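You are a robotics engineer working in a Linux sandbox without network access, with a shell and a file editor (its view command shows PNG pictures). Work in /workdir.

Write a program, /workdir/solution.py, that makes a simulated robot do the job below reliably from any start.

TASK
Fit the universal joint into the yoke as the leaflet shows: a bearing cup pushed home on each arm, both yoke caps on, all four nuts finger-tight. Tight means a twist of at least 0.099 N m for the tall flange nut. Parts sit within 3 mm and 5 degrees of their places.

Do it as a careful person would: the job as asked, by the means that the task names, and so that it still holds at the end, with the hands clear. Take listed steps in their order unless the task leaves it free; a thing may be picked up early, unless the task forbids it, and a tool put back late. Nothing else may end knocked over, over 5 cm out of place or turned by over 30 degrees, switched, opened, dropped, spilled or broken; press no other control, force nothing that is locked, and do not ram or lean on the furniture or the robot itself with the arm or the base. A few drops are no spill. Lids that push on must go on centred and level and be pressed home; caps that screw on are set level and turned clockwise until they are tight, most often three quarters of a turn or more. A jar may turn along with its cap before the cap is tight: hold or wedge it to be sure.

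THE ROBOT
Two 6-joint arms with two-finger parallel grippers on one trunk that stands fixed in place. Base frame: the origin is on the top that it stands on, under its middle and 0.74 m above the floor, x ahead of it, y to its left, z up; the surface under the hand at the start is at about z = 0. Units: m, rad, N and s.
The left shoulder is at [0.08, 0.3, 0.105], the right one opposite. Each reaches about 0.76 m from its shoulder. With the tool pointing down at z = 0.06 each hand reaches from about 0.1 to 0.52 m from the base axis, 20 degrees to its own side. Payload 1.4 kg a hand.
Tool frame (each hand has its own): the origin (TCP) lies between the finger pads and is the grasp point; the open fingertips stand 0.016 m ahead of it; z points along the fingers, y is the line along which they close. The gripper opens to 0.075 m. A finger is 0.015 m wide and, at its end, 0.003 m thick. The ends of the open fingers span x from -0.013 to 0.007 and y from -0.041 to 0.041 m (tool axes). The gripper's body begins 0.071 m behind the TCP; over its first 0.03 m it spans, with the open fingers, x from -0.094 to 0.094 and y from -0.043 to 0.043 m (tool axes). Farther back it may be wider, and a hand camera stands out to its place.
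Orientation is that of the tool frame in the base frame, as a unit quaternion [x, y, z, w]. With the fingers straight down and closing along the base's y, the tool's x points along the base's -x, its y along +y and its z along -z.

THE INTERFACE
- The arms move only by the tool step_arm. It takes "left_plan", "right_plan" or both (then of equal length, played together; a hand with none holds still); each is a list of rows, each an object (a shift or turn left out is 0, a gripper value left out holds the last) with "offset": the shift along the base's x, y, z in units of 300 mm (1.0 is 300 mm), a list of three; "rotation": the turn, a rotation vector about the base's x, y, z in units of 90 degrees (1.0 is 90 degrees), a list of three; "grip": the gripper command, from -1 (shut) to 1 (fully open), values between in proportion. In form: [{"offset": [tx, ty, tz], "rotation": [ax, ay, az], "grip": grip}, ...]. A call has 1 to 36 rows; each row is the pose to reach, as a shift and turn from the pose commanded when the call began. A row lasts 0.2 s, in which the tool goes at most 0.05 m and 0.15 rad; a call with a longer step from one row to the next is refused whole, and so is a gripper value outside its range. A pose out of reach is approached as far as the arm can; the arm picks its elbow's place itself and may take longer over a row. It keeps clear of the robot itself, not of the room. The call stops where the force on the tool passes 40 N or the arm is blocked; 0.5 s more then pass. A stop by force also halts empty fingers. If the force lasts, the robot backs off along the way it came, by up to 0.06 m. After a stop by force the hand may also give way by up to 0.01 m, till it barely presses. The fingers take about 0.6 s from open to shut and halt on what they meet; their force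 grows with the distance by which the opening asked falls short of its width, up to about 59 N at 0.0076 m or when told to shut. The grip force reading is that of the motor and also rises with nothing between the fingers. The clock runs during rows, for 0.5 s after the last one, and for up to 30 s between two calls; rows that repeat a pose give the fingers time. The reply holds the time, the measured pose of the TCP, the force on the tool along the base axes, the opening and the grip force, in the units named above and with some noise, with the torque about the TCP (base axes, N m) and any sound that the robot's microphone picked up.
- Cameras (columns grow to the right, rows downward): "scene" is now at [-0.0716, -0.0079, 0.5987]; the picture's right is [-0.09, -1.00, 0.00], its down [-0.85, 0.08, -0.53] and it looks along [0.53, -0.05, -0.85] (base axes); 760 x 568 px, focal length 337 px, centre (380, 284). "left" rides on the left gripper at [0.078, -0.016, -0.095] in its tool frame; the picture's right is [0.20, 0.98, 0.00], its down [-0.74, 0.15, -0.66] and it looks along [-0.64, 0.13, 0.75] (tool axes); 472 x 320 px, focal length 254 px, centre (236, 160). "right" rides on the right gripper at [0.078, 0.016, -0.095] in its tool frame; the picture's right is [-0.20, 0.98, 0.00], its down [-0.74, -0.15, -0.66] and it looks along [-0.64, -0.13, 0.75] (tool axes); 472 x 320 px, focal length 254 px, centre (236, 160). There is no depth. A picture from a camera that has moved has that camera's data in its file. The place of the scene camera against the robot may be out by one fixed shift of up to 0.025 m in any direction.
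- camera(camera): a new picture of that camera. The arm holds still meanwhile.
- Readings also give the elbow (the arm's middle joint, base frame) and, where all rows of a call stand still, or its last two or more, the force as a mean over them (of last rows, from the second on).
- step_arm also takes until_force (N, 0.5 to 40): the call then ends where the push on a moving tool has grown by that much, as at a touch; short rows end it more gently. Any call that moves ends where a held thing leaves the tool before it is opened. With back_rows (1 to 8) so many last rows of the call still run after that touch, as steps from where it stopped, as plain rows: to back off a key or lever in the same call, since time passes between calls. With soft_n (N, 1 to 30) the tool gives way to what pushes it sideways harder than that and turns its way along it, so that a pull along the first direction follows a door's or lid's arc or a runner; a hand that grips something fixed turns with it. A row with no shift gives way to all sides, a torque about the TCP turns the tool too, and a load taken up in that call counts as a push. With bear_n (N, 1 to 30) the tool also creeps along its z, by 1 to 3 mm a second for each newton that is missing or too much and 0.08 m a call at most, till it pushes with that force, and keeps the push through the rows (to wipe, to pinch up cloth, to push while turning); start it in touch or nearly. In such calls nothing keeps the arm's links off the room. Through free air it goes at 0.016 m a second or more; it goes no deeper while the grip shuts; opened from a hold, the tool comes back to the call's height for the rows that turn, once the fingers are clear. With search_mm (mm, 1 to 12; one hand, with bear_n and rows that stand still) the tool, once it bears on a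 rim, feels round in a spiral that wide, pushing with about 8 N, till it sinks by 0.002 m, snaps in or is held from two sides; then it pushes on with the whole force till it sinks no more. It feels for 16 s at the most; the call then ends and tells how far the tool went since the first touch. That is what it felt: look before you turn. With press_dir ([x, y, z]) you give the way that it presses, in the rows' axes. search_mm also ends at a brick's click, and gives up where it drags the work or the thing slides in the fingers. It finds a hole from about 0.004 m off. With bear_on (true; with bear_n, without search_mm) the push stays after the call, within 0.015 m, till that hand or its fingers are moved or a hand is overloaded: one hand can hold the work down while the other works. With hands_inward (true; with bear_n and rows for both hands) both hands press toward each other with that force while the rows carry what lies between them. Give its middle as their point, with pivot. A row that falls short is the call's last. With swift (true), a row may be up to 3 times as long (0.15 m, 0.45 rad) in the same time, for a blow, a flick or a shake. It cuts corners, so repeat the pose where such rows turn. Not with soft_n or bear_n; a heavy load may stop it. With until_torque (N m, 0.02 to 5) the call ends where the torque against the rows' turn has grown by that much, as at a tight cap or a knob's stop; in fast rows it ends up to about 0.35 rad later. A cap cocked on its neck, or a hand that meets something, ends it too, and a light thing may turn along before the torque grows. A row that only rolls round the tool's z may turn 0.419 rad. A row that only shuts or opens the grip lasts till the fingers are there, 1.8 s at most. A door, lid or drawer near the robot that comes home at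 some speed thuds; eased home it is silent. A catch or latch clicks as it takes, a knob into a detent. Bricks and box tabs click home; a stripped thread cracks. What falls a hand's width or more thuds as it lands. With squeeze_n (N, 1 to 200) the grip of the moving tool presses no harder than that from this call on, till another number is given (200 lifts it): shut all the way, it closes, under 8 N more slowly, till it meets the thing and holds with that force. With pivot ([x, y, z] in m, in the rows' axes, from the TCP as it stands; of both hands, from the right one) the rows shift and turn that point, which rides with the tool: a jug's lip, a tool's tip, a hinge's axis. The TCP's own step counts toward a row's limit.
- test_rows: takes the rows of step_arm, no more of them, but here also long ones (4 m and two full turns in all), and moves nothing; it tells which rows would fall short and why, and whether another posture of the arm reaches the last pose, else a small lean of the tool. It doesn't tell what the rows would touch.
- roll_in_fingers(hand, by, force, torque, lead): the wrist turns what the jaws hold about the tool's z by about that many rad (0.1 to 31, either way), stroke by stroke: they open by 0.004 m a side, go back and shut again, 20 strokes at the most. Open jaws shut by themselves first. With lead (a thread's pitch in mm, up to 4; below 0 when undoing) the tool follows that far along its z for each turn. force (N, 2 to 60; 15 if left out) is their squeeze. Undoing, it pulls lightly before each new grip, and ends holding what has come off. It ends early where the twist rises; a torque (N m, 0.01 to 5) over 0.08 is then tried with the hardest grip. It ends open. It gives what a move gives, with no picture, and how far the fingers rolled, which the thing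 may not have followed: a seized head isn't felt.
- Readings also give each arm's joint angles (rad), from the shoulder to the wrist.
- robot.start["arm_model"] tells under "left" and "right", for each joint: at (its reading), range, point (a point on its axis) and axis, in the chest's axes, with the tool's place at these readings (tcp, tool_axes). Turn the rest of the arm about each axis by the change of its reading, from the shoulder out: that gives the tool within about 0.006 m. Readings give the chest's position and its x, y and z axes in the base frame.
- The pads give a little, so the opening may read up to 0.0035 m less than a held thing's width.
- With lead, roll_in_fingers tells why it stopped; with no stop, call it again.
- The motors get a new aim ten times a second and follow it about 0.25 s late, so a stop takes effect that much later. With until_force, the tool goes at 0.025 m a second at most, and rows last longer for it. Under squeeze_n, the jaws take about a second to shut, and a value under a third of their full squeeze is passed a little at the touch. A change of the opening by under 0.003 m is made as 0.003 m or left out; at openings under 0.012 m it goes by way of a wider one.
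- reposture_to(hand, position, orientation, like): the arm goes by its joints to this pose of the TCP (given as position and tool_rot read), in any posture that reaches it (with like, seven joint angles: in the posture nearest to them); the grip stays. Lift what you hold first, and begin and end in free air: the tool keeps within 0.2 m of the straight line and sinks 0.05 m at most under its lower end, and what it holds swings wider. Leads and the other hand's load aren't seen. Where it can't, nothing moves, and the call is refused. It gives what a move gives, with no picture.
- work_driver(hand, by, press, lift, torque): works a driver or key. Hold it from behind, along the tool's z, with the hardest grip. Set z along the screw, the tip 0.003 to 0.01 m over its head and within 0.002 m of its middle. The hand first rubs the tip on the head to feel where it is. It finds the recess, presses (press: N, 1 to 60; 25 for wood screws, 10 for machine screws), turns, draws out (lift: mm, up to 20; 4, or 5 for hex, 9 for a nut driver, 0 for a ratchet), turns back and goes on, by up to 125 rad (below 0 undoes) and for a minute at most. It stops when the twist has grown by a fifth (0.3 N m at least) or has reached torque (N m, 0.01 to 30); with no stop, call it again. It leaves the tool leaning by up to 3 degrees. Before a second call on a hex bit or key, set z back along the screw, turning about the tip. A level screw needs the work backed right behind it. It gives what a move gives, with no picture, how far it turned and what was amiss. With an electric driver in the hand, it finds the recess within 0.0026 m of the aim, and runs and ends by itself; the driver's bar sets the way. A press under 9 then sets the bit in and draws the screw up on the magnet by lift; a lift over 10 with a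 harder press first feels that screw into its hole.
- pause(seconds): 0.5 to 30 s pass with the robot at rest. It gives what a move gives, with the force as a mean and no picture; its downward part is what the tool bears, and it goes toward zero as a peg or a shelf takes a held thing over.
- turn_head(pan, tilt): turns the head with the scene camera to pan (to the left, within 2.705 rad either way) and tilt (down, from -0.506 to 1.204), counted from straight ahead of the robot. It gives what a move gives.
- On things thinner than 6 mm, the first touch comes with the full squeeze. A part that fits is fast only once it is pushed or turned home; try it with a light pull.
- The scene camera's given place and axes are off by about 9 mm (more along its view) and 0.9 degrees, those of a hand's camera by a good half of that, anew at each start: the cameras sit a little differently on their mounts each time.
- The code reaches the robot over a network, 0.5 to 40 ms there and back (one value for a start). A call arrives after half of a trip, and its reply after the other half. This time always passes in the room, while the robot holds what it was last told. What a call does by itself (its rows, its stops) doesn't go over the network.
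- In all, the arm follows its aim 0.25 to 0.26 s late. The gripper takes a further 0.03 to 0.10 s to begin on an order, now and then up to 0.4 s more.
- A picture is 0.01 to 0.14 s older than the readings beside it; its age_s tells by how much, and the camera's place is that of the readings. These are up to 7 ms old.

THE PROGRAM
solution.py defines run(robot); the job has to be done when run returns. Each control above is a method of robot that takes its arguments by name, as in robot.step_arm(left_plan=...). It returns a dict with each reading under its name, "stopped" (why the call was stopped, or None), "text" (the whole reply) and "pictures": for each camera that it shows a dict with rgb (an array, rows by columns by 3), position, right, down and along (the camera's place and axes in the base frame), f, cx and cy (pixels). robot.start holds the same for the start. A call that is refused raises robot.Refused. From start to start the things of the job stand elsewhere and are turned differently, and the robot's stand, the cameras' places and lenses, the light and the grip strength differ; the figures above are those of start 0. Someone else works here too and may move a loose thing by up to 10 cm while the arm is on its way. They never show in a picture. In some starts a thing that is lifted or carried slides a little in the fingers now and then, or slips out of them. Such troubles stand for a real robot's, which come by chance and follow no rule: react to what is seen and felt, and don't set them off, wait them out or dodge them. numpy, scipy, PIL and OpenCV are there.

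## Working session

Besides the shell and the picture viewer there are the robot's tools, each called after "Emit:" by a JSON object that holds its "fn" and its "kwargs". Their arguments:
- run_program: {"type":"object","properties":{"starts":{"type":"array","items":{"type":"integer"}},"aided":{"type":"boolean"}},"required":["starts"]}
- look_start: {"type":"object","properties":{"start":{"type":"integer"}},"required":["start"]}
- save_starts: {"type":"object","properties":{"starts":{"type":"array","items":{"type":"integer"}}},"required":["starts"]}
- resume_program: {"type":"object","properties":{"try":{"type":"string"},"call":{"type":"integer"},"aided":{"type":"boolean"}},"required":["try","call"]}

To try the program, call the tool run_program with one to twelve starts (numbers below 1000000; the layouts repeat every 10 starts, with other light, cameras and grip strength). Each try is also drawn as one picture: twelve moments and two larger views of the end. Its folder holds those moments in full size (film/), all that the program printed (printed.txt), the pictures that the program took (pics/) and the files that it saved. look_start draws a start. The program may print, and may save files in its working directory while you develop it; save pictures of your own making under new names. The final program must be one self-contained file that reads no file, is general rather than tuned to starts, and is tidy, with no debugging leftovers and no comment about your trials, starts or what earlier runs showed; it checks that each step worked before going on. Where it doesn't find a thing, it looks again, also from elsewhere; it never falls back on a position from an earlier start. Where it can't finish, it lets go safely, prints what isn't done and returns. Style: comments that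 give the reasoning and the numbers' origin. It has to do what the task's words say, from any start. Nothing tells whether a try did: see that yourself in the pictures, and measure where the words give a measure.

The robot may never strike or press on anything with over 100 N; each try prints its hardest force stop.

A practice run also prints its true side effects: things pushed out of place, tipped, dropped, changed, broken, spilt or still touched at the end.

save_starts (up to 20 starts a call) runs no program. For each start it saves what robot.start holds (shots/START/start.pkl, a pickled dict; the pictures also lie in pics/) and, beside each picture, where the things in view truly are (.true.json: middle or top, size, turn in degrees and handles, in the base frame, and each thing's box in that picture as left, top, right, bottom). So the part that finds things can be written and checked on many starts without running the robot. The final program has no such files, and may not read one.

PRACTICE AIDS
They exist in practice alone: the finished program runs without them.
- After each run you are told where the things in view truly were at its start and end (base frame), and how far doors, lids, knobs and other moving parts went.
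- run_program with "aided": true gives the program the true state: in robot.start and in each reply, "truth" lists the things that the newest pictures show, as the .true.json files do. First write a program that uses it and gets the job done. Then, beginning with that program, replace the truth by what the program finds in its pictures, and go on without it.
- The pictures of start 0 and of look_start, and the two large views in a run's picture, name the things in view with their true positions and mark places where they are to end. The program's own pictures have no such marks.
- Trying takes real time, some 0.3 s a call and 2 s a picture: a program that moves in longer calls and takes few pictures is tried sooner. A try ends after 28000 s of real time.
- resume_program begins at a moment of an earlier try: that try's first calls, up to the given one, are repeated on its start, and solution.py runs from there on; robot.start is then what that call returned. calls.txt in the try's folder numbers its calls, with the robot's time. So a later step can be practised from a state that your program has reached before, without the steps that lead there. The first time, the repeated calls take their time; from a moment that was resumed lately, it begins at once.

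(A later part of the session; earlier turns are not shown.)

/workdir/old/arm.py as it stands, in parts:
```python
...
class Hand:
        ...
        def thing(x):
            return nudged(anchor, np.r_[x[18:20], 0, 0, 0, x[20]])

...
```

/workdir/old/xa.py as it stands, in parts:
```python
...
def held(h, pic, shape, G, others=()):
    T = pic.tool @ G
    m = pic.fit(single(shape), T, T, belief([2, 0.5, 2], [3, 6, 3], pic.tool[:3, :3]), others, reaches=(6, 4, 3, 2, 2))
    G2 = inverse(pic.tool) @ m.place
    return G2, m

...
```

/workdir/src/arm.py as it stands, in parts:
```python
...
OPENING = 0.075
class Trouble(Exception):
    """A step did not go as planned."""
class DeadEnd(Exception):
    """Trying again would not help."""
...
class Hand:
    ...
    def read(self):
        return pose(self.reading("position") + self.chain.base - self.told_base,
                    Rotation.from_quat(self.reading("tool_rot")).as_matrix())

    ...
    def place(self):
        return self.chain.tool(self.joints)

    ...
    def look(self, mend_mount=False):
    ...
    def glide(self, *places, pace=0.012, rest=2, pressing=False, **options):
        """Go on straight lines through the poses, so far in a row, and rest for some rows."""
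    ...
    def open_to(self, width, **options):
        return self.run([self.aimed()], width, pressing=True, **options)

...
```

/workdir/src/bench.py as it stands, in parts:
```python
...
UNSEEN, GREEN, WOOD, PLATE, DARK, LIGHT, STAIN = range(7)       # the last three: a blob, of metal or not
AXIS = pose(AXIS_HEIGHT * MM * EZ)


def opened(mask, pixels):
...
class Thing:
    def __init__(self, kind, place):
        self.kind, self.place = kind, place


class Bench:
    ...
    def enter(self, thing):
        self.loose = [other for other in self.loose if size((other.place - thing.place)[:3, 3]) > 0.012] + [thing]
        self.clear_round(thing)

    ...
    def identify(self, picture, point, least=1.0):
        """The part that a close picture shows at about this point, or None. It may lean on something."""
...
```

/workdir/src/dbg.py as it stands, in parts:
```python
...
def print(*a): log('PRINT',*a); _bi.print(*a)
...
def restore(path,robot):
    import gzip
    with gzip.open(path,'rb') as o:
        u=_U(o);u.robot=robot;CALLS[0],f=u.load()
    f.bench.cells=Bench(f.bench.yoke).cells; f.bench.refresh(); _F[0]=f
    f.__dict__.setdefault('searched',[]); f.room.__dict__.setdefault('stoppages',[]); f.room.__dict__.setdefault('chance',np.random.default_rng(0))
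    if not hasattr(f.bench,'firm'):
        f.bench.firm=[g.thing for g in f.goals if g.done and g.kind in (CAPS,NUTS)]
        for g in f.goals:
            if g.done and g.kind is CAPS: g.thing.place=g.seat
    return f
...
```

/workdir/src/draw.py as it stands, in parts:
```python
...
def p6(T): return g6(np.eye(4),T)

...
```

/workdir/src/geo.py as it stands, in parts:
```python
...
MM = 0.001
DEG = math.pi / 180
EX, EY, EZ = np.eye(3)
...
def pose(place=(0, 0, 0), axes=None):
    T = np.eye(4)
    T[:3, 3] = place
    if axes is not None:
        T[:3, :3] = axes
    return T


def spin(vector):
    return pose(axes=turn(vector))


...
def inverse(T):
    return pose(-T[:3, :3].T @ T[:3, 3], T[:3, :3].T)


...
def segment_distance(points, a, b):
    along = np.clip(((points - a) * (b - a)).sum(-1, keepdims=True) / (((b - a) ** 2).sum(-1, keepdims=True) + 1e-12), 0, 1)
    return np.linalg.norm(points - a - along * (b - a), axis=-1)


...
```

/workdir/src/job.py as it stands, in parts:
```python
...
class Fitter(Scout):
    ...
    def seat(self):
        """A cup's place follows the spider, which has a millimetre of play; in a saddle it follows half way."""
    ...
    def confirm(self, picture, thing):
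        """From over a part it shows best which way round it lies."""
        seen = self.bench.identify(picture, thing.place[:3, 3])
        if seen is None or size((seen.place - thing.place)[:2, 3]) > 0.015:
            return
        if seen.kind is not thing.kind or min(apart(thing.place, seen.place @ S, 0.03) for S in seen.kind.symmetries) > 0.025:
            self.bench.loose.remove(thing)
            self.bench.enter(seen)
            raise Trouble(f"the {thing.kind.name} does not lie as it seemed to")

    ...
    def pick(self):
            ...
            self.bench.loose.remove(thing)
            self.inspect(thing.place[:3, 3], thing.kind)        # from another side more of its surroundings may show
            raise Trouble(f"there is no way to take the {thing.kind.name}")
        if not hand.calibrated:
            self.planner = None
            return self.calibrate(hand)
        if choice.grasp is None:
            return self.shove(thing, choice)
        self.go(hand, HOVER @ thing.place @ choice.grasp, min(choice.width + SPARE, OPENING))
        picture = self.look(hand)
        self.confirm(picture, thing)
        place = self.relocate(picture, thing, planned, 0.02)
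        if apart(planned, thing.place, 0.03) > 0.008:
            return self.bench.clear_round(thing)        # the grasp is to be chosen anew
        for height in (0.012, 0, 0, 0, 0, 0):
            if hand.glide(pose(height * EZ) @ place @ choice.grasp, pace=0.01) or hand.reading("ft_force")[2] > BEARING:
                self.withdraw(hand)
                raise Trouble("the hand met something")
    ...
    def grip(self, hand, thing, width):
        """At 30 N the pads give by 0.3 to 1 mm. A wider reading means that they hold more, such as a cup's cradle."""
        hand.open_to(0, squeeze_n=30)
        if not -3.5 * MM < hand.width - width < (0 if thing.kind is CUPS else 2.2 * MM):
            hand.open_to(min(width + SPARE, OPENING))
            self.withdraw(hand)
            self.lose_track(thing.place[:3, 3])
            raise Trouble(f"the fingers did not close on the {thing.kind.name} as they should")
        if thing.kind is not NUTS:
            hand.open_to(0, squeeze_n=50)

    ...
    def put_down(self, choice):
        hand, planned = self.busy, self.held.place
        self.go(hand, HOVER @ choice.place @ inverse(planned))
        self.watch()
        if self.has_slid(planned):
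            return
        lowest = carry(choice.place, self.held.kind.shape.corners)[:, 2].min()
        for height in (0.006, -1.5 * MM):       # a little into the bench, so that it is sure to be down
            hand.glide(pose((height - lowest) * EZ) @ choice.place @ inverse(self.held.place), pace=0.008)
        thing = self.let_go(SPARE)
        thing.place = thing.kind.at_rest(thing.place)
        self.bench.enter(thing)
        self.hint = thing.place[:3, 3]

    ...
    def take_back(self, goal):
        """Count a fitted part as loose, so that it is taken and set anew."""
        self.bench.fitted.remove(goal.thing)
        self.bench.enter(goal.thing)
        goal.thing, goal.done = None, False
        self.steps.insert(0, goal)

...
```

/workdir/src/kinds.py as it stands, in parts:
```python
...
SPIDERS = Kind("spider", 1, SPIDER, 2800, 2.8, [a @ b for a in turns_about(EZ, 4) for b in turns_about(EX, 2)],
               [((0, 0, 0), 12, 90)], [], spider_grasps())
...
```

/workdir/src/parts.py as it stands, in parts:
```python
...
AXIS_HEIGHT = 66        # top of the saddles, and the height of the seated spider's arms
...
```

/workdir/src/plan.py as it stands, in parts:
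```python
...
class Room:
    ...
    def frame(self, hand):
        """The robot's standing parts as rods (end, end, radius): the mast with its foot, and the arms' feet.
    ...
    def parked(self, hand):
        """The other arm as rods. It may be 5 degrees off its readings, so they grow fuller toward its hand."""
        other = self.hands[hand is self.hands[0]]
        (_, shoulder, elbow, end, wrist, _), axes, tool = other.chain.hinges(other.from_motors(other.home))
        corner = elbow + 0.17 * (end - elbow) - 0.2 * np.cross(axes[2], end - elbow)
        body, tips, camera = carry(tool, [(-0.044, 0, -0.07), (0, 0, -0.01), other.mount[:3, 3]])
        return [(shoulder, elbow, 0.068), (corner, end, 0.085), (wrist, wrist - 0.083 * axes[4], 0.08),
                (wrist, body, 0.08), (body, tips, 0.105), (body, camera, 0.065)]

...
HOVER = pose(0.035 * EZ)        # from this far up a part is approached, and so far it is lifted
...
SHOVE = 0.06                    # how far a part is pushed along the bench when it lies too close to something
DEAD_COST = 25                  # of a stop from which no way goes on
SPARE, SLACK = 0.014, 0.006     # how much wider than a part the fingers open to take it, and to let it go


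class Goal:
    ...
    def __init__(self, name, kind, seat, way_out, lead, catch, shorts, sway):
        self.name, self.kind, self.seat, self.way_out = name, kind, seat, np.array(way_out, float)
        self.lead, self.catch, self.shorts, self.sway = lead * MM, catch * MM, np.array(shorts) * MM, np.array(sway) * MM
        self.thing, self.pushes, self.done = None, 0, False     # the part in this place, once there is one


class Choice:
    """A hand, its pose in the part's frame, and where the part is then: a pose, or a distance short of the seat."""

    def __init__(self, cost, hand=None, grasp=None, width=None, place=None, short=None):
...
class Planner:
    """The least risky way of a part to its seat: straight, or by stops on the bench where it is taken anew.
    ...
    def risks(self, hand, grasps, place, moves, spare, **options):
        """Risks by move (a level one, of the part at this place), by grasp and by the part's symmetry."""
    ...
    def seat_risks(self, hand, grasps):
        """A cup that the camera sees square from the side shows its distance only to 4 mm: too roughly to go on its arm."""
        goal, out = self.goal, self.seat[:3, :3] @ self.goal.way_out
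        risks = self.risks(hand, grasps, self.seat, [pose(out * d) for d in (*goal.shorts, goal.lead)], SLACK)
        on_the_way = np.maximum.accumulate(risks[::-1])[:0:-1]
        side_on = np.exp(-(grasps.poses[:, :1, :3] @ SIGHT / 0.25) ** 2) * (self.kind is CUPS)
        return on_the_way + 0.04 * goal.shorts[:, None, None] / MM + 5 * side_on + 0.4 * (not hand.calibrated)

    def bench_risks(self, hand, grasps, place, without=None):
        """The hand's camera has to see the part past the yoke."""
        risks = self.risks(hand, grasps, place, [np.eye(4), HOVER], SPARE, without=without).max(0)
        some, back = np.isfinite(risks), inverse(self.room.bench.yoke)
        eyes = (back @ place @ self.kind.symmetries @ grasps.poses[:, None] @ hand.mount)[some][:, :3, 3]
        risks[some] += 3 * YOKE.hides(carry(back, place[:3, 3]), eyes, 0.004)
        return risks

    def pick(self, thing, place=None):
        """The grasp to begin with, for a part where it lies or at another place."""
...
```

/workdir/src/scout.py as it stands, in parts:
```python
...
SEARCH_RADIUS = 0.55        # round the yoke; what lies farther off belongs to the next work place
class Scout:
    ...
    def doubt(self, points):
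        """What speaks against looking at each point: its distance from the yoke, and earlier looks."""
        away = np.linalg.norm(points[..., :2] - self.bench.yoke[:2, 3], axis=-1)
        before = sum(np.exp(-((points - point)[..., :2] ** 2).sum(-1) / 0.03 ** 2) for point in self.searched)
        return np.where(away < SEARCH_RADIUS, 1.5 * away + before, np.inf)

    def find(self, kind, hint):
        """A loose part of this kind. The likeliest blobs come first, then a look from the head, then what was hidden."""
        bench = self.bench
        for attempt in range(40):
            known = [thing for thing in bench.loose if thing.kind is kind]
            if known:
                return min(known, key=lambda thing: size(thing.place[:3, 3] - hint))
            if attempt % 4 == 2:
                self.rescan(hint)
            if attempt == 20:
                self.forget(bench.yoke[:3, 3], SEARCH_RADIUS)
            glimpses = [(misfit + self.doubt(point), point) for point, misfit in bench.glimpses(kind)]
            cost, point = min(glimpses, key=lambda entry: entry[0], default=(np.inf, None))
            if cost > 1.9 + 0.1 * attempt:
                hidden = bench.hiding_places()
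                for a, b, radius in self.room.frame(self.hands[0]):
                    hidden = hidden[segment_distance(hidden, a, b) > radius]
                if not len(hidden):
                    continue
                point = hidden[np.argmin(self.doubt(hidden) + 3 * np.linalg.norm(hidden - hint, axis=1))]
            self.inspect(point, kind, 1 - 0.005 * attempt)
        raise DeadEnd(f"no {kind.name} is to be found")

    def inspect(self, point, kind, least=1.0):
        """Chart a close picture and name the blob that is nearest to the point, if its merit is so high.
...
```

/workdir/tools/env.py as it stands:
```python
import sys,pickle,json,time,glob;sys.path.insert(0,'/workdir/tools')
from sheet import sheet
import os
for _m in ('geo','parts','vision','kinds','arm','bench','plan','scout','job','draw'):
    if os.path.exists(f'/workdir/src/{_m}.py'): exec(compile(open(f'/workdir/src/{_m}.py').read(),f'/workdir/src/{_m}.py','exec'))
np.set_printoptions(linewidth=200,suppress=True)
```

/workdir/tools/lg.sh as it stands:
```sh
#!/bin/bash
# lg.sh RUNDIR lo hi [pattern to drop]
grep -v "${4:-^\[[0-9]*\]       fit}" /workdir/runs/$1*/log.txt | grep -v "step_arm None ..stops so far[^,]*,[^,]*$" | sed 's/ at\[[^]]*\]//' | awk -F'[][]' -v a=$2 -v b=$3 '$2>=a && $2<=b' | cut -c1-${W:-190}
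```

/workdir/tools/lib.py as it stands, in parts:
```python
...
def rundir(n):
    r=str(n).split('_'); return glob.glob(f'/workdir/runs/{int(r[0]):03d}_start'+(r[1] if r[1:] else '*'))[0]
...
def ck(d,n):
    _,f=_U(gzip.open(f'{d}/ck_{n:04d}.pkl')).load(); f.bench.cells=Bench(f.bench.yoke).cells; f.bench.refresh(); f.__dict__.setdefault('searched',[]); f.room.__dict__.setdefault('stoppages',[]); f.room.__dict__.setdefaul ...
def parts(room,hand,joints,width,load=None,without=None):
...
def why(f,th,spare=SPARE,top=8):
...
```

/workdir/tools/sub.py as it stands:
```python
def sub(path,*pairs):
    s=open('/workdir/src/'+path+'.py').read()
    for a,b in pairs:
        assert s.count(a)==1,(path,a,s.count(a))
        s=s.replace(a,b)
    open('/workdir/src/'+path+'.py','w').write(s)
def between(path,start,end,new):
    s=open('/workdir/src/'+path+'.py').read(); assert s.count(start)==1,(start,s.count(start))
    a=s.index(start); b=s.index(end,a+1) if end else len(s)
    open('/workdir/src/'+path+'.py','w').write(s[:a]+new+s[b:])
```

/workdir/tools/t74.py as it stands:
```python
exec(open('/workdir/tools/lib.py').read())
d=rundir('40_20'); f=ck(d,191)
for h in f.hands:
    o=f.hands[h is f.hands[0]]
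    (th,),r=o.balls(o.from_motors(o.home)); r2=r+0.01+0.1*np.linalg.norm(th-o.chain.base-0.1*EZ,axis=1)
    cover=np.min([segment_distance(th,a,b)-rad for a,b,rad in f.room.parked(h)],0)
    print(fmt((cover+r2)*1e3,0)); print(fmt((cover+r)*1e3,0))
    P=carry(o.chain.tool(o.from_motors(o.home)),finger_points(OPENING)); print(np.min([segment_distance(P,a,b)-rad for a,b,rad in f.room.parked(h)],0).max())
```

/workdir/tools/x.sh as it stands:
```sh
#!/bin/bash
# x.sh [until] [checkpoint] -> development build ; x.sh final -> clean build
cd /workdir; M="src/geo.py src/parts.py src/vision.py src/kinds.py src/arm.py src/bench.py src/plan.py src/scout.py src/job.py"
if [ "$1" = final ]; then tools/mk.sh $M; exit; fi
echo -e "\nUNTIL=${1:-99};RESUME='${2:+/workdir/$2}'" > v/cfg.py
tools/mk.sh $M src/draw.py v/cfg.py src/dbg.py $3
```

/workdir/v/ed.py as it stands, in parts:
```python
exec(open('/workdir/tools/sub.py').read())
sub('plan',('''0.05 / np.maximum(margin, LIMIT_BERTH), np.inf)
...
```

```bash
cd /workdir && python3 - <<'EOF'
exec(open('/workdir/tools/sub.py').read())
sub('plan',("""        return [(shoulder, elbow, 0.068), (corner, end, 0.085), (wrist, wrist - 0.083 * axes[4], 0.08),
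                (wrist, body, 0.08), (body, tips, 0.105), (body, camera, 0.065)]""",
"""        return [(shoulder, elbow, 0.072), (corner, end, 0.09), (wrist, wrist - 0.083 * axes[4], 0.08),
                (end, body, 0.1), (body, tips, 0.11), (body, camera, 0.07)]"""),
("""        risks = self.risks(hand, grasps, place, [np.eye(4), HOVER], SPARE, without=without).max(0)
""","""        risks = self.risks(hand, grasps, place, [np.eye(4), HOVER], without.spare if without else SPARE, without=without).max(0)
"""),
("SPARE, SLACK = 0.014, 0.006     # how much wider than a part the fingers open to take it, and to let it go\n",""))
sub('bench',("""        self.kind, self.place = kind, place
""","""        self.kind, self.place = kind, place
        self.spare = SPARE      # how much wider than the thing the fingers open to take it
"""),("AXIS = pose(AXIS_HEIGHT * MM * EZ)\n","AXIS = pose(AXIS_HEIGHT * MM * EZ)\nSPARE, SLACK = 0.014, 0.006     # how much wider than a part the fingers open on the bench, and in the yoke\n"))
sub('scout',("""        return np.where(away < SEARCH_RADIUS, 1.5 * away + before, np.inf)
""","""        beside_robot = np.min([segment_distance(points, a, b) - radius for a, b, radius in self.room.frame(self.hands[0])], axis=0)
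        return np.where((away < SEARCH_RADIUS) & (beside_robot > 0), 1.5 * away + before, np.inf)
"""),("""                for a, b, radius in self.room.frame(self.hands[0]):
                    hidden = hidden[segment_distance(hidden, a, b) > radius]
                if not len(hidden):
""","""                hidden = hidden[np.isfinite(self.doubt(hidden))]
                if not len(hidden):
"""))
sub('job',("""            self.bench.loose.remove(thing)
            self.inspect(thing.place[:3, 3], thing.kind)        # from another side more of its surroundings may show
""","""            if thing.spare == SLACK:
                raise DeadEnd(f"the {thing.kind.name} can't be taken out again")
            self.bench.loose.remove(thing)
            self.inspect(thing.place[:3, 3], thing.kind)        # from another side more of its surroundings may show
"""),("min(choice.width + SPARE, OPENING))\n        picture","min(choice.width + thing.spare, OPENING))\n        picture"),
("hand.open_to(min(width + SPARE, OPENING))","hand.open_to(min(width + thing.spare, OPENING))"),
("""        self.bench.enter(goal.thing)
        goal.thing, goal.done = None, False
""","""        self.bench.loose.append(goal.thing)
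        goal.thing.spare, goal.thing, goal.done = SLACK, None, False
"""),
("""            hand.glide(pose((height - lowest) * EZ) @ choice.place @ inverse(self.held.place), pace=0.008)
""","""            if hand.glide(pose((height - lowest) * EZ) @ choice.place @ inverse(self.held.place), pace=0.008):
                hand.glide(HOVER @ hand.place)
                raise Trouble(f"the {self.held.kind.name} did not come down as it should")
"""))
sub('dbg',("    if not hasattr(f.bench,'firm'):","    for t in f.bench.loose+f.bench.fitted: t.__dict__.setdefault('spare',SPARE)\n    if not hasattr(f.bench,'firm'):"))
EOF
sed -i "s/f.__dict__.setdefault('searched',\[\]); f.room/[t.__dict__.setdefault('spare',SPARE) for t in f.bench.loose+f.bench.fitted]; f.__dict__.setdefault('searched',[]); f.room/" tools/lib.py
python3 tools/t74.py
cat > tools/t75.py <<'EOF'
exec(open('/workdir/tools/lib.py').read())
d=rundir('40_20'); f=ck(d,166)
th=[t for t in f.bench.loose if t.kind is SPIDERS][0]; th.spare=SLACK
P=Planner(f.room,f.goals[0],f.goals[0].seat); c=P.pick(th); print(c.cost,c.hand.side,p6(c.grasp),c.width)
why(f,th,SLACK,5)
for a in (-7,-5,-3.5,0,3.5,5,7):
    th.place=f.goals[0].seat@spin(a*DEG*EZ); c=P.pick(th); print(a,c.cost,c.hand.side,p6(c.grasp),c.width)
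EOF
python3 tools/t75.py
```

```text
[4 -7 4 -17 -48 -17 -7 -20 -7 9 -4 9 8 8 1 1 5 5 -15 -14 -12 -10 17 0 -3 7 11 -4 -1 2 5 -1 -8 -3 2 8]
[-47 -58 -47 -65 -96 -65 -51 -64 -51 -43 -56 -43 -42 -42 -45 -45 -38 -38 -64 -64 -64 -64 -27 -40 -41 -48 -48 -47 -47 -47 -47 -57 -29 -29 -29 -29]
-0.04419121454718551
[6 -5 6 -15 -47 -16 -6 -18 -6 11 -3 11 10 9 3 3 7 7 -13 -12 -10 -8 19 3 -3 8 12 -3 -0 2 6 -0 -7 -2 3 9]
[-47 -58 -47 -65 -96 -65 -51 -64 -51 -43 -56 -43 -42 -42 -45 -45 -38 -38 -64 -63 -63 -62 -26 -39 -41 -48 -48 -47 -47 -47 -47 -57 -29 -29 -29 -29]
-0.04419121454718547
inf right [30.0 0.0 11.0 0.0 180.0 0.0] 0.016
fingers body other foot knuckle mast Rplate Rpost Lplate Lpost shoulder upper
right 60
   [6 25 357 176 185 195 74 71 321 374 49 64] [29 -30 142 37 -35 -44] 0.034
   [6 27 348 175 183 192 79 72 320 364 50 65] [33 -27 139 40 -30 -43] 0.034
   [6 30 339 174 180 188 85 74 310 355 52 67] [36 -24 135 43 -25 -41] 0.034
   [4 28 232 183 176 185 125 136 297 340 114 97] [45 10 104 65 0 7] 0.016
   [4 14 310 145 153 170 36 77 308 352 55 70] [50 -27 143 24 8 9] 0.016
left 39
   [6 28 201 195 204 212 171 215 275 250 318 182] [-51 38 71 72 49 92] 0.016
   [6 26 164 155 158 170 129 171 197 231 225 208] [-62 14 106 21 24 27] 0.034
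   [6 28 154 158 160 171 128 162 202 236 228 204] [-63 17 100 29 20 28] 0.034
   [6 10 220 195 211 223 171 216 274 251 317 180] [-48 41 71 75 59 98] 0.016
   [6 16 231 195 211 226 171 219 270 251 316 184] [-43 45 74 70 49 -77] 0.016
-7 inf right [30.0 0.0 11.0 0.0 180.0 0.0] 0.016
-5 inf right [30.0 0.0 11.0 0.0 180.0 0.0] 0.016
-3.5 inf right [30.0 0.0 11.0 0.0 180.0 0.0] 0.016
0 inf right [30.0 0.0 11.0 0.0 180.0 0.0] 0.016
3.5 inf right [30.0 0.0 11.0 0.0 180.0 0.0] 0.016
5 inf right [30.0 0.0 11.0 0.0 180.0 0.0] 0.016
7 inf right [30.0 0.0 11.0 0.0 180.0 0.0] 0.016
```

```bash
cd /workdir && python3 - <<'EOF'
exec(open('/workdir/tools/sub.py').read())
sub('plan',("without.spare if without else SPARE, without=without)","self.goal.spare(without), without=without)"),
("DEAD_COST = 25                  # of a stop from which no way goes on\n","DEAD_COST = 25                  # of a stop from which no way goes on\nSPARE, SLACK = 0.014, 0.006     # how much wider than a part the fingers open on the bench, and in the yoke\n"),
("""        self.thing, self.pushes, self.done = None, 0, False     # the part in this place, once there is one
""","""        self.thing, self.pushes, self.done = None, 0, False     # the part in this place, once there is one
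        self.rejected = None        # a part that lies wrongly in it, and is to be taken out

    def spare(self, thing):
        return SLACK if thing and thing is self.rejected else SPARE
"""),
("for d in (*goal.shorts, goal.lead)], SLACK)","for d in (*goal.shorts, goal.lead)], SLACK, without=goal.rejected)"))
sub('bench',("""        self.spare = SPARE      # how much wider than the thing the fingers open to take it
""",""),("SPARE, SLACK = 0.014, 0.006     # how much wider than a part the fingers open on the bench, and in the yoke\n",""))
sub('job',("if thing.spare == SLACK:","if thing is self.goal.rejected:"),
("min(choice.width + thing.spare, OPENING))\n        picture = self.look(hand)\n        self.confirm(picture, thing)","min(choice.width + self.goal.spare(thing), OPENING))\n        picture = self.look(hand)\n        self.confirm(picture, thing)"),
("min(width + thing.spare, OPENING)","min(width + self.goal.spare(thing), OPENING)"),
("goal.thing.spare, goal.thing, goal.done = SLACK, None, False","goal.rejected, goal.thing, goal.done = goal.thing, None, False"),
("""        seen = self.bench.identify(picture, thing.place[:3, 3])
        if seen is None or""","""        seen = None if thing is self.goal.rejected else self.bench.identify(picture, thing.place[:3, 3])
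        if seen is None or"""))
sub('dbg',("    for t in f.bench.loose+f.bench.fitted: t.__dict__.setdefault('spare',SPARE)\n","    for g in f.goals: g.__dict__.setdefault('rejected',None)\n    if f.goals and not f.goals[0].thing: f.goals[0].rejected=next((t for t in f.bench.loose if t.place[2,3]>0.05),None)\n"))
EOF
sed -i "s/\[t.__dict__.setdefault('spare',SPARE) for t in f.bench.loose+f.bench.fitted\]/[g.__dict__.setdefault('rejected',None) for g in f.goals]/" tools/lib.py
sed -i 's/th.spare=SLACK/f.goals[0].rejected=th/' tools/t75.py; python3 tools/t75.py | tail -7
tools/x.sh 3 runs/040_start20/ck_0156.pkl
```

```text
-7 0.5687973201274872 right [4.1 -4.1 19.6 -144.5 59.8 52.6] 0.034
-5 0.5703625380992889 right [4.1 -4.1 19.6 -144.5 59.8 52.6] 0.034
-3.5 0.5722328126430511 right [4.1 -4.1 19.6 -144.5 59.8 52.6] 0.034
0 0.6056679785251617 right [4.1 -4.1 19.6 -144.5 59.8 52.6] 0.034
3.5 0.6566632986068726 right [4.1 -4.1 19.6 -144.5 59.8 52.6] 0.034
5 0.6622105240821838 right [4.1 -4.1 19.6 -144.5 59.8 52.6] 0.034
7 1.661494094133377 left [-4.1 -4.1 19.6 -54.3 131.0 19.7] 0.034
```

Emit:
{"fn": "resume_program", "kwargs": {"try": "039_start20", "call": 156, "aided": true}}

```text
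start 20: the program ran to its end; ended at 548 s after 142 calls; force stops 0; side effects: none; picture: runs/042_start20/film.png
truly, at the start (base frame, m): new joint spider middle [0.285, 0.007, 0.012], turned 167.0 degrees; bearing cup middle [0.314, -0.264, 0.022], turned -36.0 degrees; bearing cup middle [0.36, -0.296, 0.022], turned -36.0 degrees; bearing cup middle [0.405, -0.329, 0.022], turned -36.0 degrees; bearing cup middle [0.45, -0.362, 0.022], turned -36.0 degrees; yoke cap middle [0.217, 0.09, 0.01], turned -96.0 degrees; yoke cap middle [0.175, 0.16, 0.01], turned 166.0 degrees; tall flange nut middle [0.385, -0.044, 0.007], turned 90.0 degrees; tall flange nut middle [0.409, -0.232, 0.007], turned 94.0 degrees; tall flange nut middle [0.159, -0.143, 0.007], turned 134.0 degrees; tall flange nut middle [0.328, -0.377, 0.015], turned 149.0 degrees; joint parts board middle [0.364, -0.339, 0.008], turned -36.0 degrees; scrap tray middle [0.555, -0.449, 0.015], turned -45.0 degrees; universal joint leaflet middle [0.463, 0.071, 0.133], turned -46.0 degrees; new float middle [0.619, -0.569, 0.01], turned -45.0 degrees; brown float middle [0.682, -0.506, 0.01], turned -45.0 degrees
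truly, at the end (base frame, m): new joint spider middle [0.227, -0.121, 0.066], turned 135.0 degrees; bearing cup middle [0.25, -0.144, 0.066], turned 45.0 degrees; bearing cup middle [0.359, -0.296, 0.022], turned -36.0 degrees; bearing cup middle [0.405, -0.329, 0.022], turned -36.0 degrees; bearing cup middle [0.204, -0.098, 0.066], turned -135.0 degrees; yoke cap middle [0.217, 0.09, 0.01], turned -96.0 degrees; yoke cap middle [0.175, 0.16, 0.01], turned 166.0 degrees; tall flange nut middle [0.385, -0.044, 0.007], turned 90.0 degrees; tall flange nut middle [0.409, -0.232, 0.007], turned 94.0 degrees; tall flange nut middle [0.159, -0.143, 0.007], turned 134.0 degrees; tall flange nut middle [0.328, -0.377, 0.015], turned 149.0 degrees; joint parts board middle [0.363, -0.339, 0.008], turned -36.0 degrees; scrap tray middle [0.555, -0.449, 0.015], turned -45.0 degrees; new float middle [0.619, -0.569, 0.01], turned -45.0 degrees; universal joint leaflet middle [0.463, 0.071, 0.133], turned -46.0 degrees; brown float middle [0.682, -0.506, 0.01], turned -45.0 degrees
Working on the cup of the first saddle: the spider has turned aside.
Stopped: enough.
Not done: the cup of the first free arm, the cup of the second free arm, the first cap, the second cap, the first nut, the second nut, the third nut, the fourth nut.
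```

```bash
cd /workdir && W=170 tools/lg.sh 042_start20 156 300 | grep -v "glide ->\|open_to\|locate merit" | cut -c1-190 | head -120
```

```text
[156] > achieve the cup of the first saddle t=295.4 real=2
[156] > put t=295.4 real=4
[157]    watch ->  (0.2s) held[0.9 -0.0 -0.8 0.1 -0.8 -0.1] off seat[-24.3 -2.7 -1.8] truth [1 -1 4] y45.0 t91
[157]    put -> Choice(6.5 right w=None short=0.009000000000000001  place[0.0 0.0 0.0 0.0 0.0 0.0]) (2.2s) 
[157] > insert Choice(6.5 right w=None short=0.009000000000000001  place[0.0 0.0 0.0 0.0 0.0 0.0]) t=295.4 real=8
[158]    travel ->  (0.1s) right miss[-0.3 -0.3 0.6 0.1 -0.0 -0.1] q=[4 24 104 82 -31 40] w=25.7 g=46.1 F=[-4.2, -0.2, -0.1] M=[0.05, -0.05, -0.04]
[158] PRINT Working on the cup of the first saddle: the spider has turned aside.
[158] > put t=300.5 real=15
[159]    watch ->  (0.2s) held[0.8 -0.0 -0.5 0.1 -0.5 -0.2] off seat[-29.0 -3.2 -2.0] truth [1 -1 4] y46.0 t91
[159]    put -> Choice(6.1 right w=None short=None  place[316.0 -40.0 13.5 0.0 0.0 120.0]) (2.4s) 
[159] > put_down Choice(6.1 right w=None short=None  place[316.0 -40.0 13.5 0.0 0.0 120.0]) t=300.5 real=20
[160]    travel ->  (0.1s) right miss[-1.2 -1.1 -0.8 -0.3 -0.1 0.8] q=[21 26 104 58 -41 78] w=25.7 g=46.3 F=[1.0, 0.0, -0.8] M=[-0.07, -0.03, -0.01]
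[161]    watch ->  (0.5s) held[0.6 -0.0 -0.2 0.0 -0.3 -0.0] off seat[34.5 -121.5 -21.1] truth [1 -2 3] y31.0 t90
[164]    press ->  (0.0s) 0.5N miss[0.2 -0.5 -1.7 0.0 -0.1 -0.2] w=25.7 g=46.4 F=[0.6, 1.1, 0.7] M=[-0.05, 0.01, 0.0]
[166] > achieve the spider t=315.7 real=38
[166] > pick t=315.7 real=38
[166]    find spider [233.3 -125.9 -0.0] -> spider[232.6 -124.6 66.0 0.4 -0.3 -51.7] truth [1 -0 -0] y-143.0 t0 (0.0s) 
[166]    pick spider[232.6 -124.6 66.0 0.4 -0.3 -51.7] truth [1 -0 -0] y-143.0 t0 -> Choice(0.6 right w=0.034 short=None grasp[4.1 -4.1 19.6 -144.5 59.8 52.6])
[167]    travel ->  (0.1s) right miss[1.0 2.2 4.4 0.0 0.2 0.6] q=[33 -27 129 49 -30 -43] w=40.9 g=0.0 F=[2.1, -0.4, 2.0] M=[0.03, 0.03, -0.01]
[168] > confirm  spider[232.6 -124.6 66.0 0.4 -0.3 -51.7] truth [1 -0 -0] y-143.0 t0 t=322.6 real=44
[168]    relocate -> [232.0 -125.1 66.3 0.3 -0.0 -52.6] (0.2s) truth [1 0 -0] y-143.0 t0
[170]    relocate -> [231.8 -125.5 66.1 -0.1 -0.0 -52.1] (0.2s) truth [1 1 -0] y-143.0 t0
[172]    relocate -> [231.7 -125.6 66.1 -0.1 -0.3 -51.9] (0.2s) truth [2 1 -0] y-143.0 t0
[175] > put t=331.3 real=55
[176]    watch ->  (0.3s) held[-0.5 0.0 0.2 -0.1 -0.1 -0.4] off seat[-0.1 -5.5 30.2] truth [1 -0 -0] y-143.0 t2
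[176]    put -> Choice(0.3 right w=None short=0.0  place[0.0 0.0 0.0 -0.0 -0.0 -90.0]) (0.0s) 
[176] > insert Choice(0.3 right w=None short=0.0  place[0.0 0.0 0.0 -0.0 -0.0 -90.0]) t=331.3 real=56
[177]    travel ->  (0.4s) right miss[-2.3 0.9 0.2 -1.8 -0.0 0.4] q=[65 -21 129 54 36 58] w=33.0 g=45.3 F=[0.9, 0.1, -1.1] M=[-0.08, 0.0, 0.02]
[177] > line_up Choice(0.3 right w=None short=0.0  place[0.0 0.0 0.0 -0.0 -0.0 -90.0]) [0.0 0.0 0.7] [7.7 0.0 19.1 144.1 -60.3 -52.7] t=339.8 real=66
[178]    watch ->  (0.3s) held[-0.4 0.0 0.3 -0.3 -0.1 -0.2] off seat[-4.2 -0.9 22.2] truth [2 -0 -0] y136.0 t2
[180]    watch ->  (0.3s) held[-0.4 -0.0 0.2 -0.4 -0.3 -0.1] off seat[-1.7 0.7 19.0] truth [2 -1 0] y135.0 t0
[182]    watch ->  (0.3s) held[-0.4 0.0 0.2 -0.4 -0.4 0.1] off seat[0.3 -0.7 17.4] truth [2 -0 -0] y135.0 t0
[184]    watch ->  (0.3s) held[-0.5 -0.0 0.2 -0.4 -0.6 0.1] off seat[0.4 -0.3 15.8] truth [2 -1 0] y135.0 t0
[184] > work_in Choice(0.3 right w=None short=0.0  place[0.0 0.0 0.0 -0.0 -0.0 -90.0]) [0.0 0.0 0.7] t=344.2 real=75
[185]    press ->  (0.0s) 0.0N miss[1.3 0.5 0.4 0.1 -0.1 0.3] w=33.0 g=45.7 F=[-0.5, 1.4, -3.4] M=[0.0, -0.04, -0.03]
[186]    watch ->  (0.3s) held[-0.2 -0.0 0.1 -0.3 -0.1 -0.1] off seat[0.7 1.1 9.5] truth [2 -0 -0] y135.0 t0
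[187]    press ->  (0.0s) 0.0N miss[-0.5 0.4 0.7 -0.1 0.4 0.7] w=33.0 g=45.5 F=[0.1, -0.5, -4.0] M=[-0.02, 0.07, 0.06]
[188]    watch ->  (0.8s) held[-0.2 -0.0 0.0 -0.2 -0.1 -0.1] off seat[-0.2 -0.2 4.1] truth [2 0 -0] y135.0 t0
[189]    press ->  (0.0s) 0.0N miss[0.6 0.6 1.0 -0.0 0.2 0.5] w=33.0 g=45.5 F=[1.1, 2.3, -3.4] M=[-0.08, 0.08, 0.02]
[190]    watch ->  (0.8s) held[-0.1 -0.0 -0.1 -0.1 0.3 0.0] off seat[-0.6 0.7 -0.1] truth [2 0 0] y136.0 t0
[190] < work_in -0.0001
[191]    press ->  (0.0s) 2.8N miss[0.3 -0.6 -0.2 -0.1 0.2 0.2] w=33.0 g=45.8 F=[-0.6, 1.0, -2.9] M=[0.06, -0.06, -0.04]
[193] > finish t=365.2 real=102
[193] > check t=365.2 real=102
[193] > visit [233.3 -125.9 78.0] spider[233.5 -125.6 65.7 -0.2 0.7 -43.7] truth [2 1 0] y136.0 t0 [0.0 0.0 1000.0] t=365.2 real=102
[196]    travel ->  (0.3s) right miss[0.9 0.3 0.6 -0.3 -0.2 0.2] q=[57 -36 131 56 22 65] w=74.9 g=0.1 F=[0.6, 2.5, 2.1] M=[0.0, -0.03, -0.02]
[197]       through 0.41 score 0.26 along 0.59
[197]    measure -> [233.5 -125.1 66.5 0.2 0.2 -43.3] (0.2s) off seat[-0.4 0.8 0.5] truth [2 0 -0] y136.0 t0
[197] > achieve the cup of the first saddle t=369.0 real=107
[197] > pick t=369.0 real=109
[197]    find cup [233.3 -125.9 -0.0] -> cup[316.0 -41.3 13.5 0.0 0.0 119.5] truth [-1 -3 1] y30.0 t90 (0.0s) 
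[197]    pick cup[316.0 -41.3 13.5 0.0 0.0 119.5] truth [-1 -3 1] y30.0 t90 -> Choice(2.6 right w=0.027 short=None grasp[-8.0 0.0 12.6 180.0 0.0 0.0])
[199]    travel ->  (0.2s) right miss[0.5 -1.2 0.1 0.0 -0.2 0.2] q=[38 19 98 64 0 98] w=40.3 g=0.0 F=[-3.4, -3.0, -0.6] M=[-0.02, -0.05, 0.04]
[200] > confirm  cup[316.0 -41.3 13.5 0.0 0.0 119.5] truth [-1 -3 1] y30.0 t90 t=376.5 real=116
[200]    identify  [316.0 -41.3 13.5] -> cup[313.6 -42.7 13.3 0.0 0.0 121.7] truth [2 -1 1] y30.0 t90 (2.7s) 
[200]    relocate -> [313.6 -42.7 12.8 -0.5 0.3 121.5] (0.1s) truth [2 -1 1] y30.0 t90
[202]    relocate -> [315.2 -43.9 12.7 -0.7 0.4 120.5] (0.1s) truth [0 -0 1] y30.0 t90
[204]    relocate -> [314.9 -43.5 13.1 -0.8 0.5 120.1] (0.1s) truth [0 -0 1] y30.0 t90
[207] > put t=387.9 real=131
[208]    watch ->  (0.3s) held[1.0 -0.1 0.7 -0.0 -0.4 0.1] off seat[33.1 -114.6 -20.9] truth [2 -0 1] y30.0 t90
[208]    put -> Choice(1.5 right w=None short=0.009000000000000001  place[0.0 0.0 0.0 0.0 0.0 0.0]) (0.0s) 
[208] > insert Choice(1.5 right w=None short=0.009000000000000001  place[0.0 0.0 0.0 0.0 0.0 0.0]) t=387.9 real=132
[209]    travel ->  (0.2s) right miss[1.1 0.0 0.9 -0.1 -0.2 -0.0] q=[22 0 115 65 -1 66] w=25.4 g=46.0 F=[1.6, 1.8, 0.9] M=[-0.04, -0.01, -0.08]
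[209] > line_up Choice(1.5 right w=None short=0.009000000000000001  place[0.0 0.0 0.0 0.0 0.0 0.0]) [0.0 0.0 0.7] [8.1 -0.1 12.8 180.0 0.1 1.2] t=392.2 real=137
[210]    watch ->  (0.3s) held[1.0 -0.1 0.7 -0.0 -0.8 0.2] off seat[-27.5 -4.5 0.4] truth [1 0 1] y44.0 t90
[212]    watch ->  (0.3s) held[0.9 -0.1 0.8 -0.0 -1.0 0.2] off seat[-24.3 -0.2 0.5] truth [-0 -0 1] y44.0 t91
[214]    watch ->  (0.3s) held[1.0 -0.2 0.7 -0.0 -1.1 0.3] off seat[-24.2 0.1 0.8] truth [0 -0 1] y44.0 t91
[216]    watch ->  (0.3s) held[0.9 -0.1 0.8 -0.0 -1.2 0.2] off seat[-19.2 1.5 0.2] truth [1 0 1] y44.0 t92
[218]    watch ->  (0.3s) held[0.9 -0.1 0.7 -0.0 -1.1 0.3] off seat[-18.7 1.1 1.2] truth [1 -0 1] y44.0 t92
[220]    watch ->  (0.3s) held[0.8 -0.2 0.8 -0.0 -1.1 0.2] off seat[-19.2 -0.1 1.1] truth [0 0 2] y44.0 t92
[220] > work_in Choice(1.5 right w=None short=0.009000000000000001  place[0.0 0.0 0.0 0.0 0.0 0.0]) [0.0 0.0 0.7] t=399.5 real=151
[221]    press ->  (0.0s) 0.0N miss[2.5 -2.0 -0.8 -0.6 -0.9 -0.1] w=25.4 g=45.9 F=[3.5, 0.3, 1.0] M=[0.0, -0.01, -0.01]
[222]    watch ->  (0.3s) held[1.1 -0.1 0.6 -0.0 -0.9 0.1] off seat[-17.9 -0.4 -0.3] truth [0 0 1] y44.0 t91
[223]    press ->  (0.0s) 2.0N miss[0.1 -0.6 -0.2 -0.3 0.1 -0.6] w=25.4 g=46.2 F=[-1.5, -3.1, -2.5] M=[-0.06, -0.07, -0.01]
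[224]    watch ->  (0.3s) held[1.2 -0.0 0.5 -0.0 -1.1 0.1] off seat[-17.8 -0.6 0.3] truth [0 0 1] y44.0 t91
[225]    press ->  (0.0s) 4.0N miss[-3.1 0.3 -0.3 -0.1 0.5 -0.4] w=25.4 g=45.9 F=[4.7, -1.3, 1.8] M=[-0.04, 0.02, 0.05]
[226]    watch ->  (0.3s) held[1.3 -0.1 0.4 -0.0 -0.9 0.2] off seat[-15.1 1.1 0.7] truth [1 -1 1] y44.0 t92
[227]    press ->  (0.0s) 4.0N miss[-3.7 2.6 0.6 0.7 1.0 -0.3] w=25.4 g=46.1 F=[-0.2, -4.4, -1.3] M=[0.05, -0.08, -0.02]
[228]    watch ->  (0.3s) held[1.3 -0.0 0.4 -0.0 -0.9 0.1] off seat[-8.0 0.4 1.4] truth [0 -0 1] y44.0 t93
[228] < work_in 0.0080
[229]    press ->  (0.0s) 0.5N miss[1.2 0.1 -0.9 -0.2 -0.5 -0.1] w=25.4 g=46.3 F=[0.0, -1.0, -2.2] M=[0.07, -0.01, -0.02]
[231] > finish t=424.1 real=185
[231] > check t=424.1 real=185
[231] > visit [255.6 -147.9 78.3] cup[262.3 -153.7 66.7 0.7 -0.4 135.4] truth [-1 1 -1] y46.0 t90 [714.6 -699.5 0.0] t=424.1 real=185
[234]    travel ->  (0.3s) right miss[0.5 0.1 -1.0 -0.3 -0.1 -0.0] q=[10 -0 109 73 -24 32] w=74.9 g=0.1 F=[-4.8, 0.1, -2.1] M=[-0.07, -0.02, -0.01]
[235]       through 0.21 score 0.32 along 0.10
[235]    measure -> [260.0 -152.9 66.6 -0.3 0.1 136.0] (0.1s) off seat[-6.2 0.6 0.3] truth [1 -0 -1] y46.0 t90
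[235] > push 8 t=429.2 real=190
[237]    travel ->  (0.1s) right miss[-1.2 -0.5 0.1 -0.4 -0.2 0.6] q=[1 -2 130 51 -38 38] w=0.0 g=26.2 F=[3.6, 1.0, -0.2] M=[-0.08, 0.01, 0.03]
[241]    press ->  (0.0s) 8.0N miss[-5.5 0.9 2.8 1.0 1.8 -0.3] w=0.0 g=26.1 F=[2.1, -3.1, 0.5] M=[-0.11, -0.09, -0.06]
[242] > finish t=440.8 real=200
[242] > check t=440.8 real=200
[242] > visit [256.0 -148.1 78.3] cup[256.0 -148.1 66.3 0.0 0.0 135.6] truth [0 0 -0] y45.0 t90 [714.6 -699.5 0.0] t=440.8 real=200
[244]    travel ->  (0.1s) right miss[1.1 -0.5 -2.0 -0.4 -0.3 -0.1] q=[-4 -7 125 63 -42 21] w=74.9 g=0.0 F=[-1.6, 1.6, -1.9] M=[-0.03, 0.03, -0.04]
[245]       through 0.19 score 0.35 along 0.04
[245]    measure -> [255.1 -148.1 66.7 -1.3 0.5 135.2] (0.1s) off seat[0.5 0.3 0.4] truth [1 0 -1] y45.0 t90
[245] > achieve the cup of the second saddle t=444.4 real=204
[245] > pick t=444.4 real=206
[245] > inspect [418.5 -438.0 8.0] cup 1.0000 t=444.4 real=206
[245] > visit [418.5 -438.0 8.0] t=444.4 real=206
[246]    travel ->  (0.1s) right miss[-1.6 2.7 1.8 0.8 0.2 -0.0] q=[-6 22 93 56 17 -28] w=74.9 g=0.0 F=[-3.8, 1.7, -0.6] M=[0.03, -0.01, -0.02]
[247]    identify  [418.5 -438.0 8.0] 1.0000 ->  (3.2s) 
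[247] < inspect 
[247] > inspect [427.7 -327.8 8.0] cup 0.9950 t=450.7 real=214
[247] > visit [427.7 -327.8 8.0] t=450.7 real=214
[248]    travel ->  (0.1s) right miss[0.9 -4.5 0.3 -0.8 -0.5 -0.2] q=[1 30 79 70 1 -39] w=74.9 g=0.0 F=[-5.3, -0.6, -0.5] M=[-0.01, 0.0, -0.04]
[249]    identify  [446.3 -347.9 8.0] 0.9950 -> cup[454.6 -371.2 21.4 0.1 -0.1 54.8] truth [4 4 1] y-36.0 t90 (3.3s) 
[249] < inspect 
[249]    find cup [233.3 -125.9 -0.0] -> cup[454.6 -371.2 21.4 0.1 -0.1 54.8] truth [4 4 1] y-36.0 t90 (7.4s) 
[249]    pick cup[454.6 -371.2 21.4 0.1 -0.1 54.8] truth [4 4 1] y-36.0 t90 -> Choice(2.6 right w=0.027 short=None grasp[-8.0 0.0 12.6 180.0 0.0 0.0])
[252]    travel ->  (0.1s) right miss[0.3 1.6 -0.9 0.2 0.1 0.6] q=[-17 24 89 67 -0 108] w=40.3 g=0.2 F=[3.4, -1.2, -0.5] M=[-0.01, -0.05, 0.04]
[253] > confirm  cup[454.6 -371.2 21.4 0.1 -0.1 54.8] truth [4 4 1] y-36.0 t90 t=471.0 real=234
[253]    identify  [454.6 -371.2 21.4] -> cup[451.7 -373.0 21.3 0.0 0.0 55.5] truth [7 6 1] y-36.0 t90 (3.2s) 
[253]    relocate -> [451.9 -372.9 20.1 -0.1 0.3 56.7] (0.1s) truth [6 6 2] y-36.0 t90
[255]    relocate -> [451.7 -372.6 20.1 -0.4 0.9 54.3] (0.2s) truth [7 6 2] y-36.0 t90
[257]    relocate -> [452.0 -371.3 20.1 -0.6 1.1 55.3] (0.2s) truth [6 4 2] y-36.0 t90
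[259]    relocate -> [452.4 -370.4 20.7 -0.6 1.1 55.3] (0.2s) truth [6 4 1] y-36.0 t90
[261]    relocate -> [452.2 -370.7 20.7 -0.7 1.3 55.1] (0.2s) truth [6 4 1] y-36.0 t90
[264] > put t=485.5 real=253
[265]    watch ->  (0.1s) UNTIED held[-0.8 -0.3 0.4 0.0 -0.5 -0.1] off seat[360.6 -22.0 -13.2] truth [6 4 1] y-35.0 t90
```

```bash
cd /workdir && tools/x.sh
```

```text
(no output)
```

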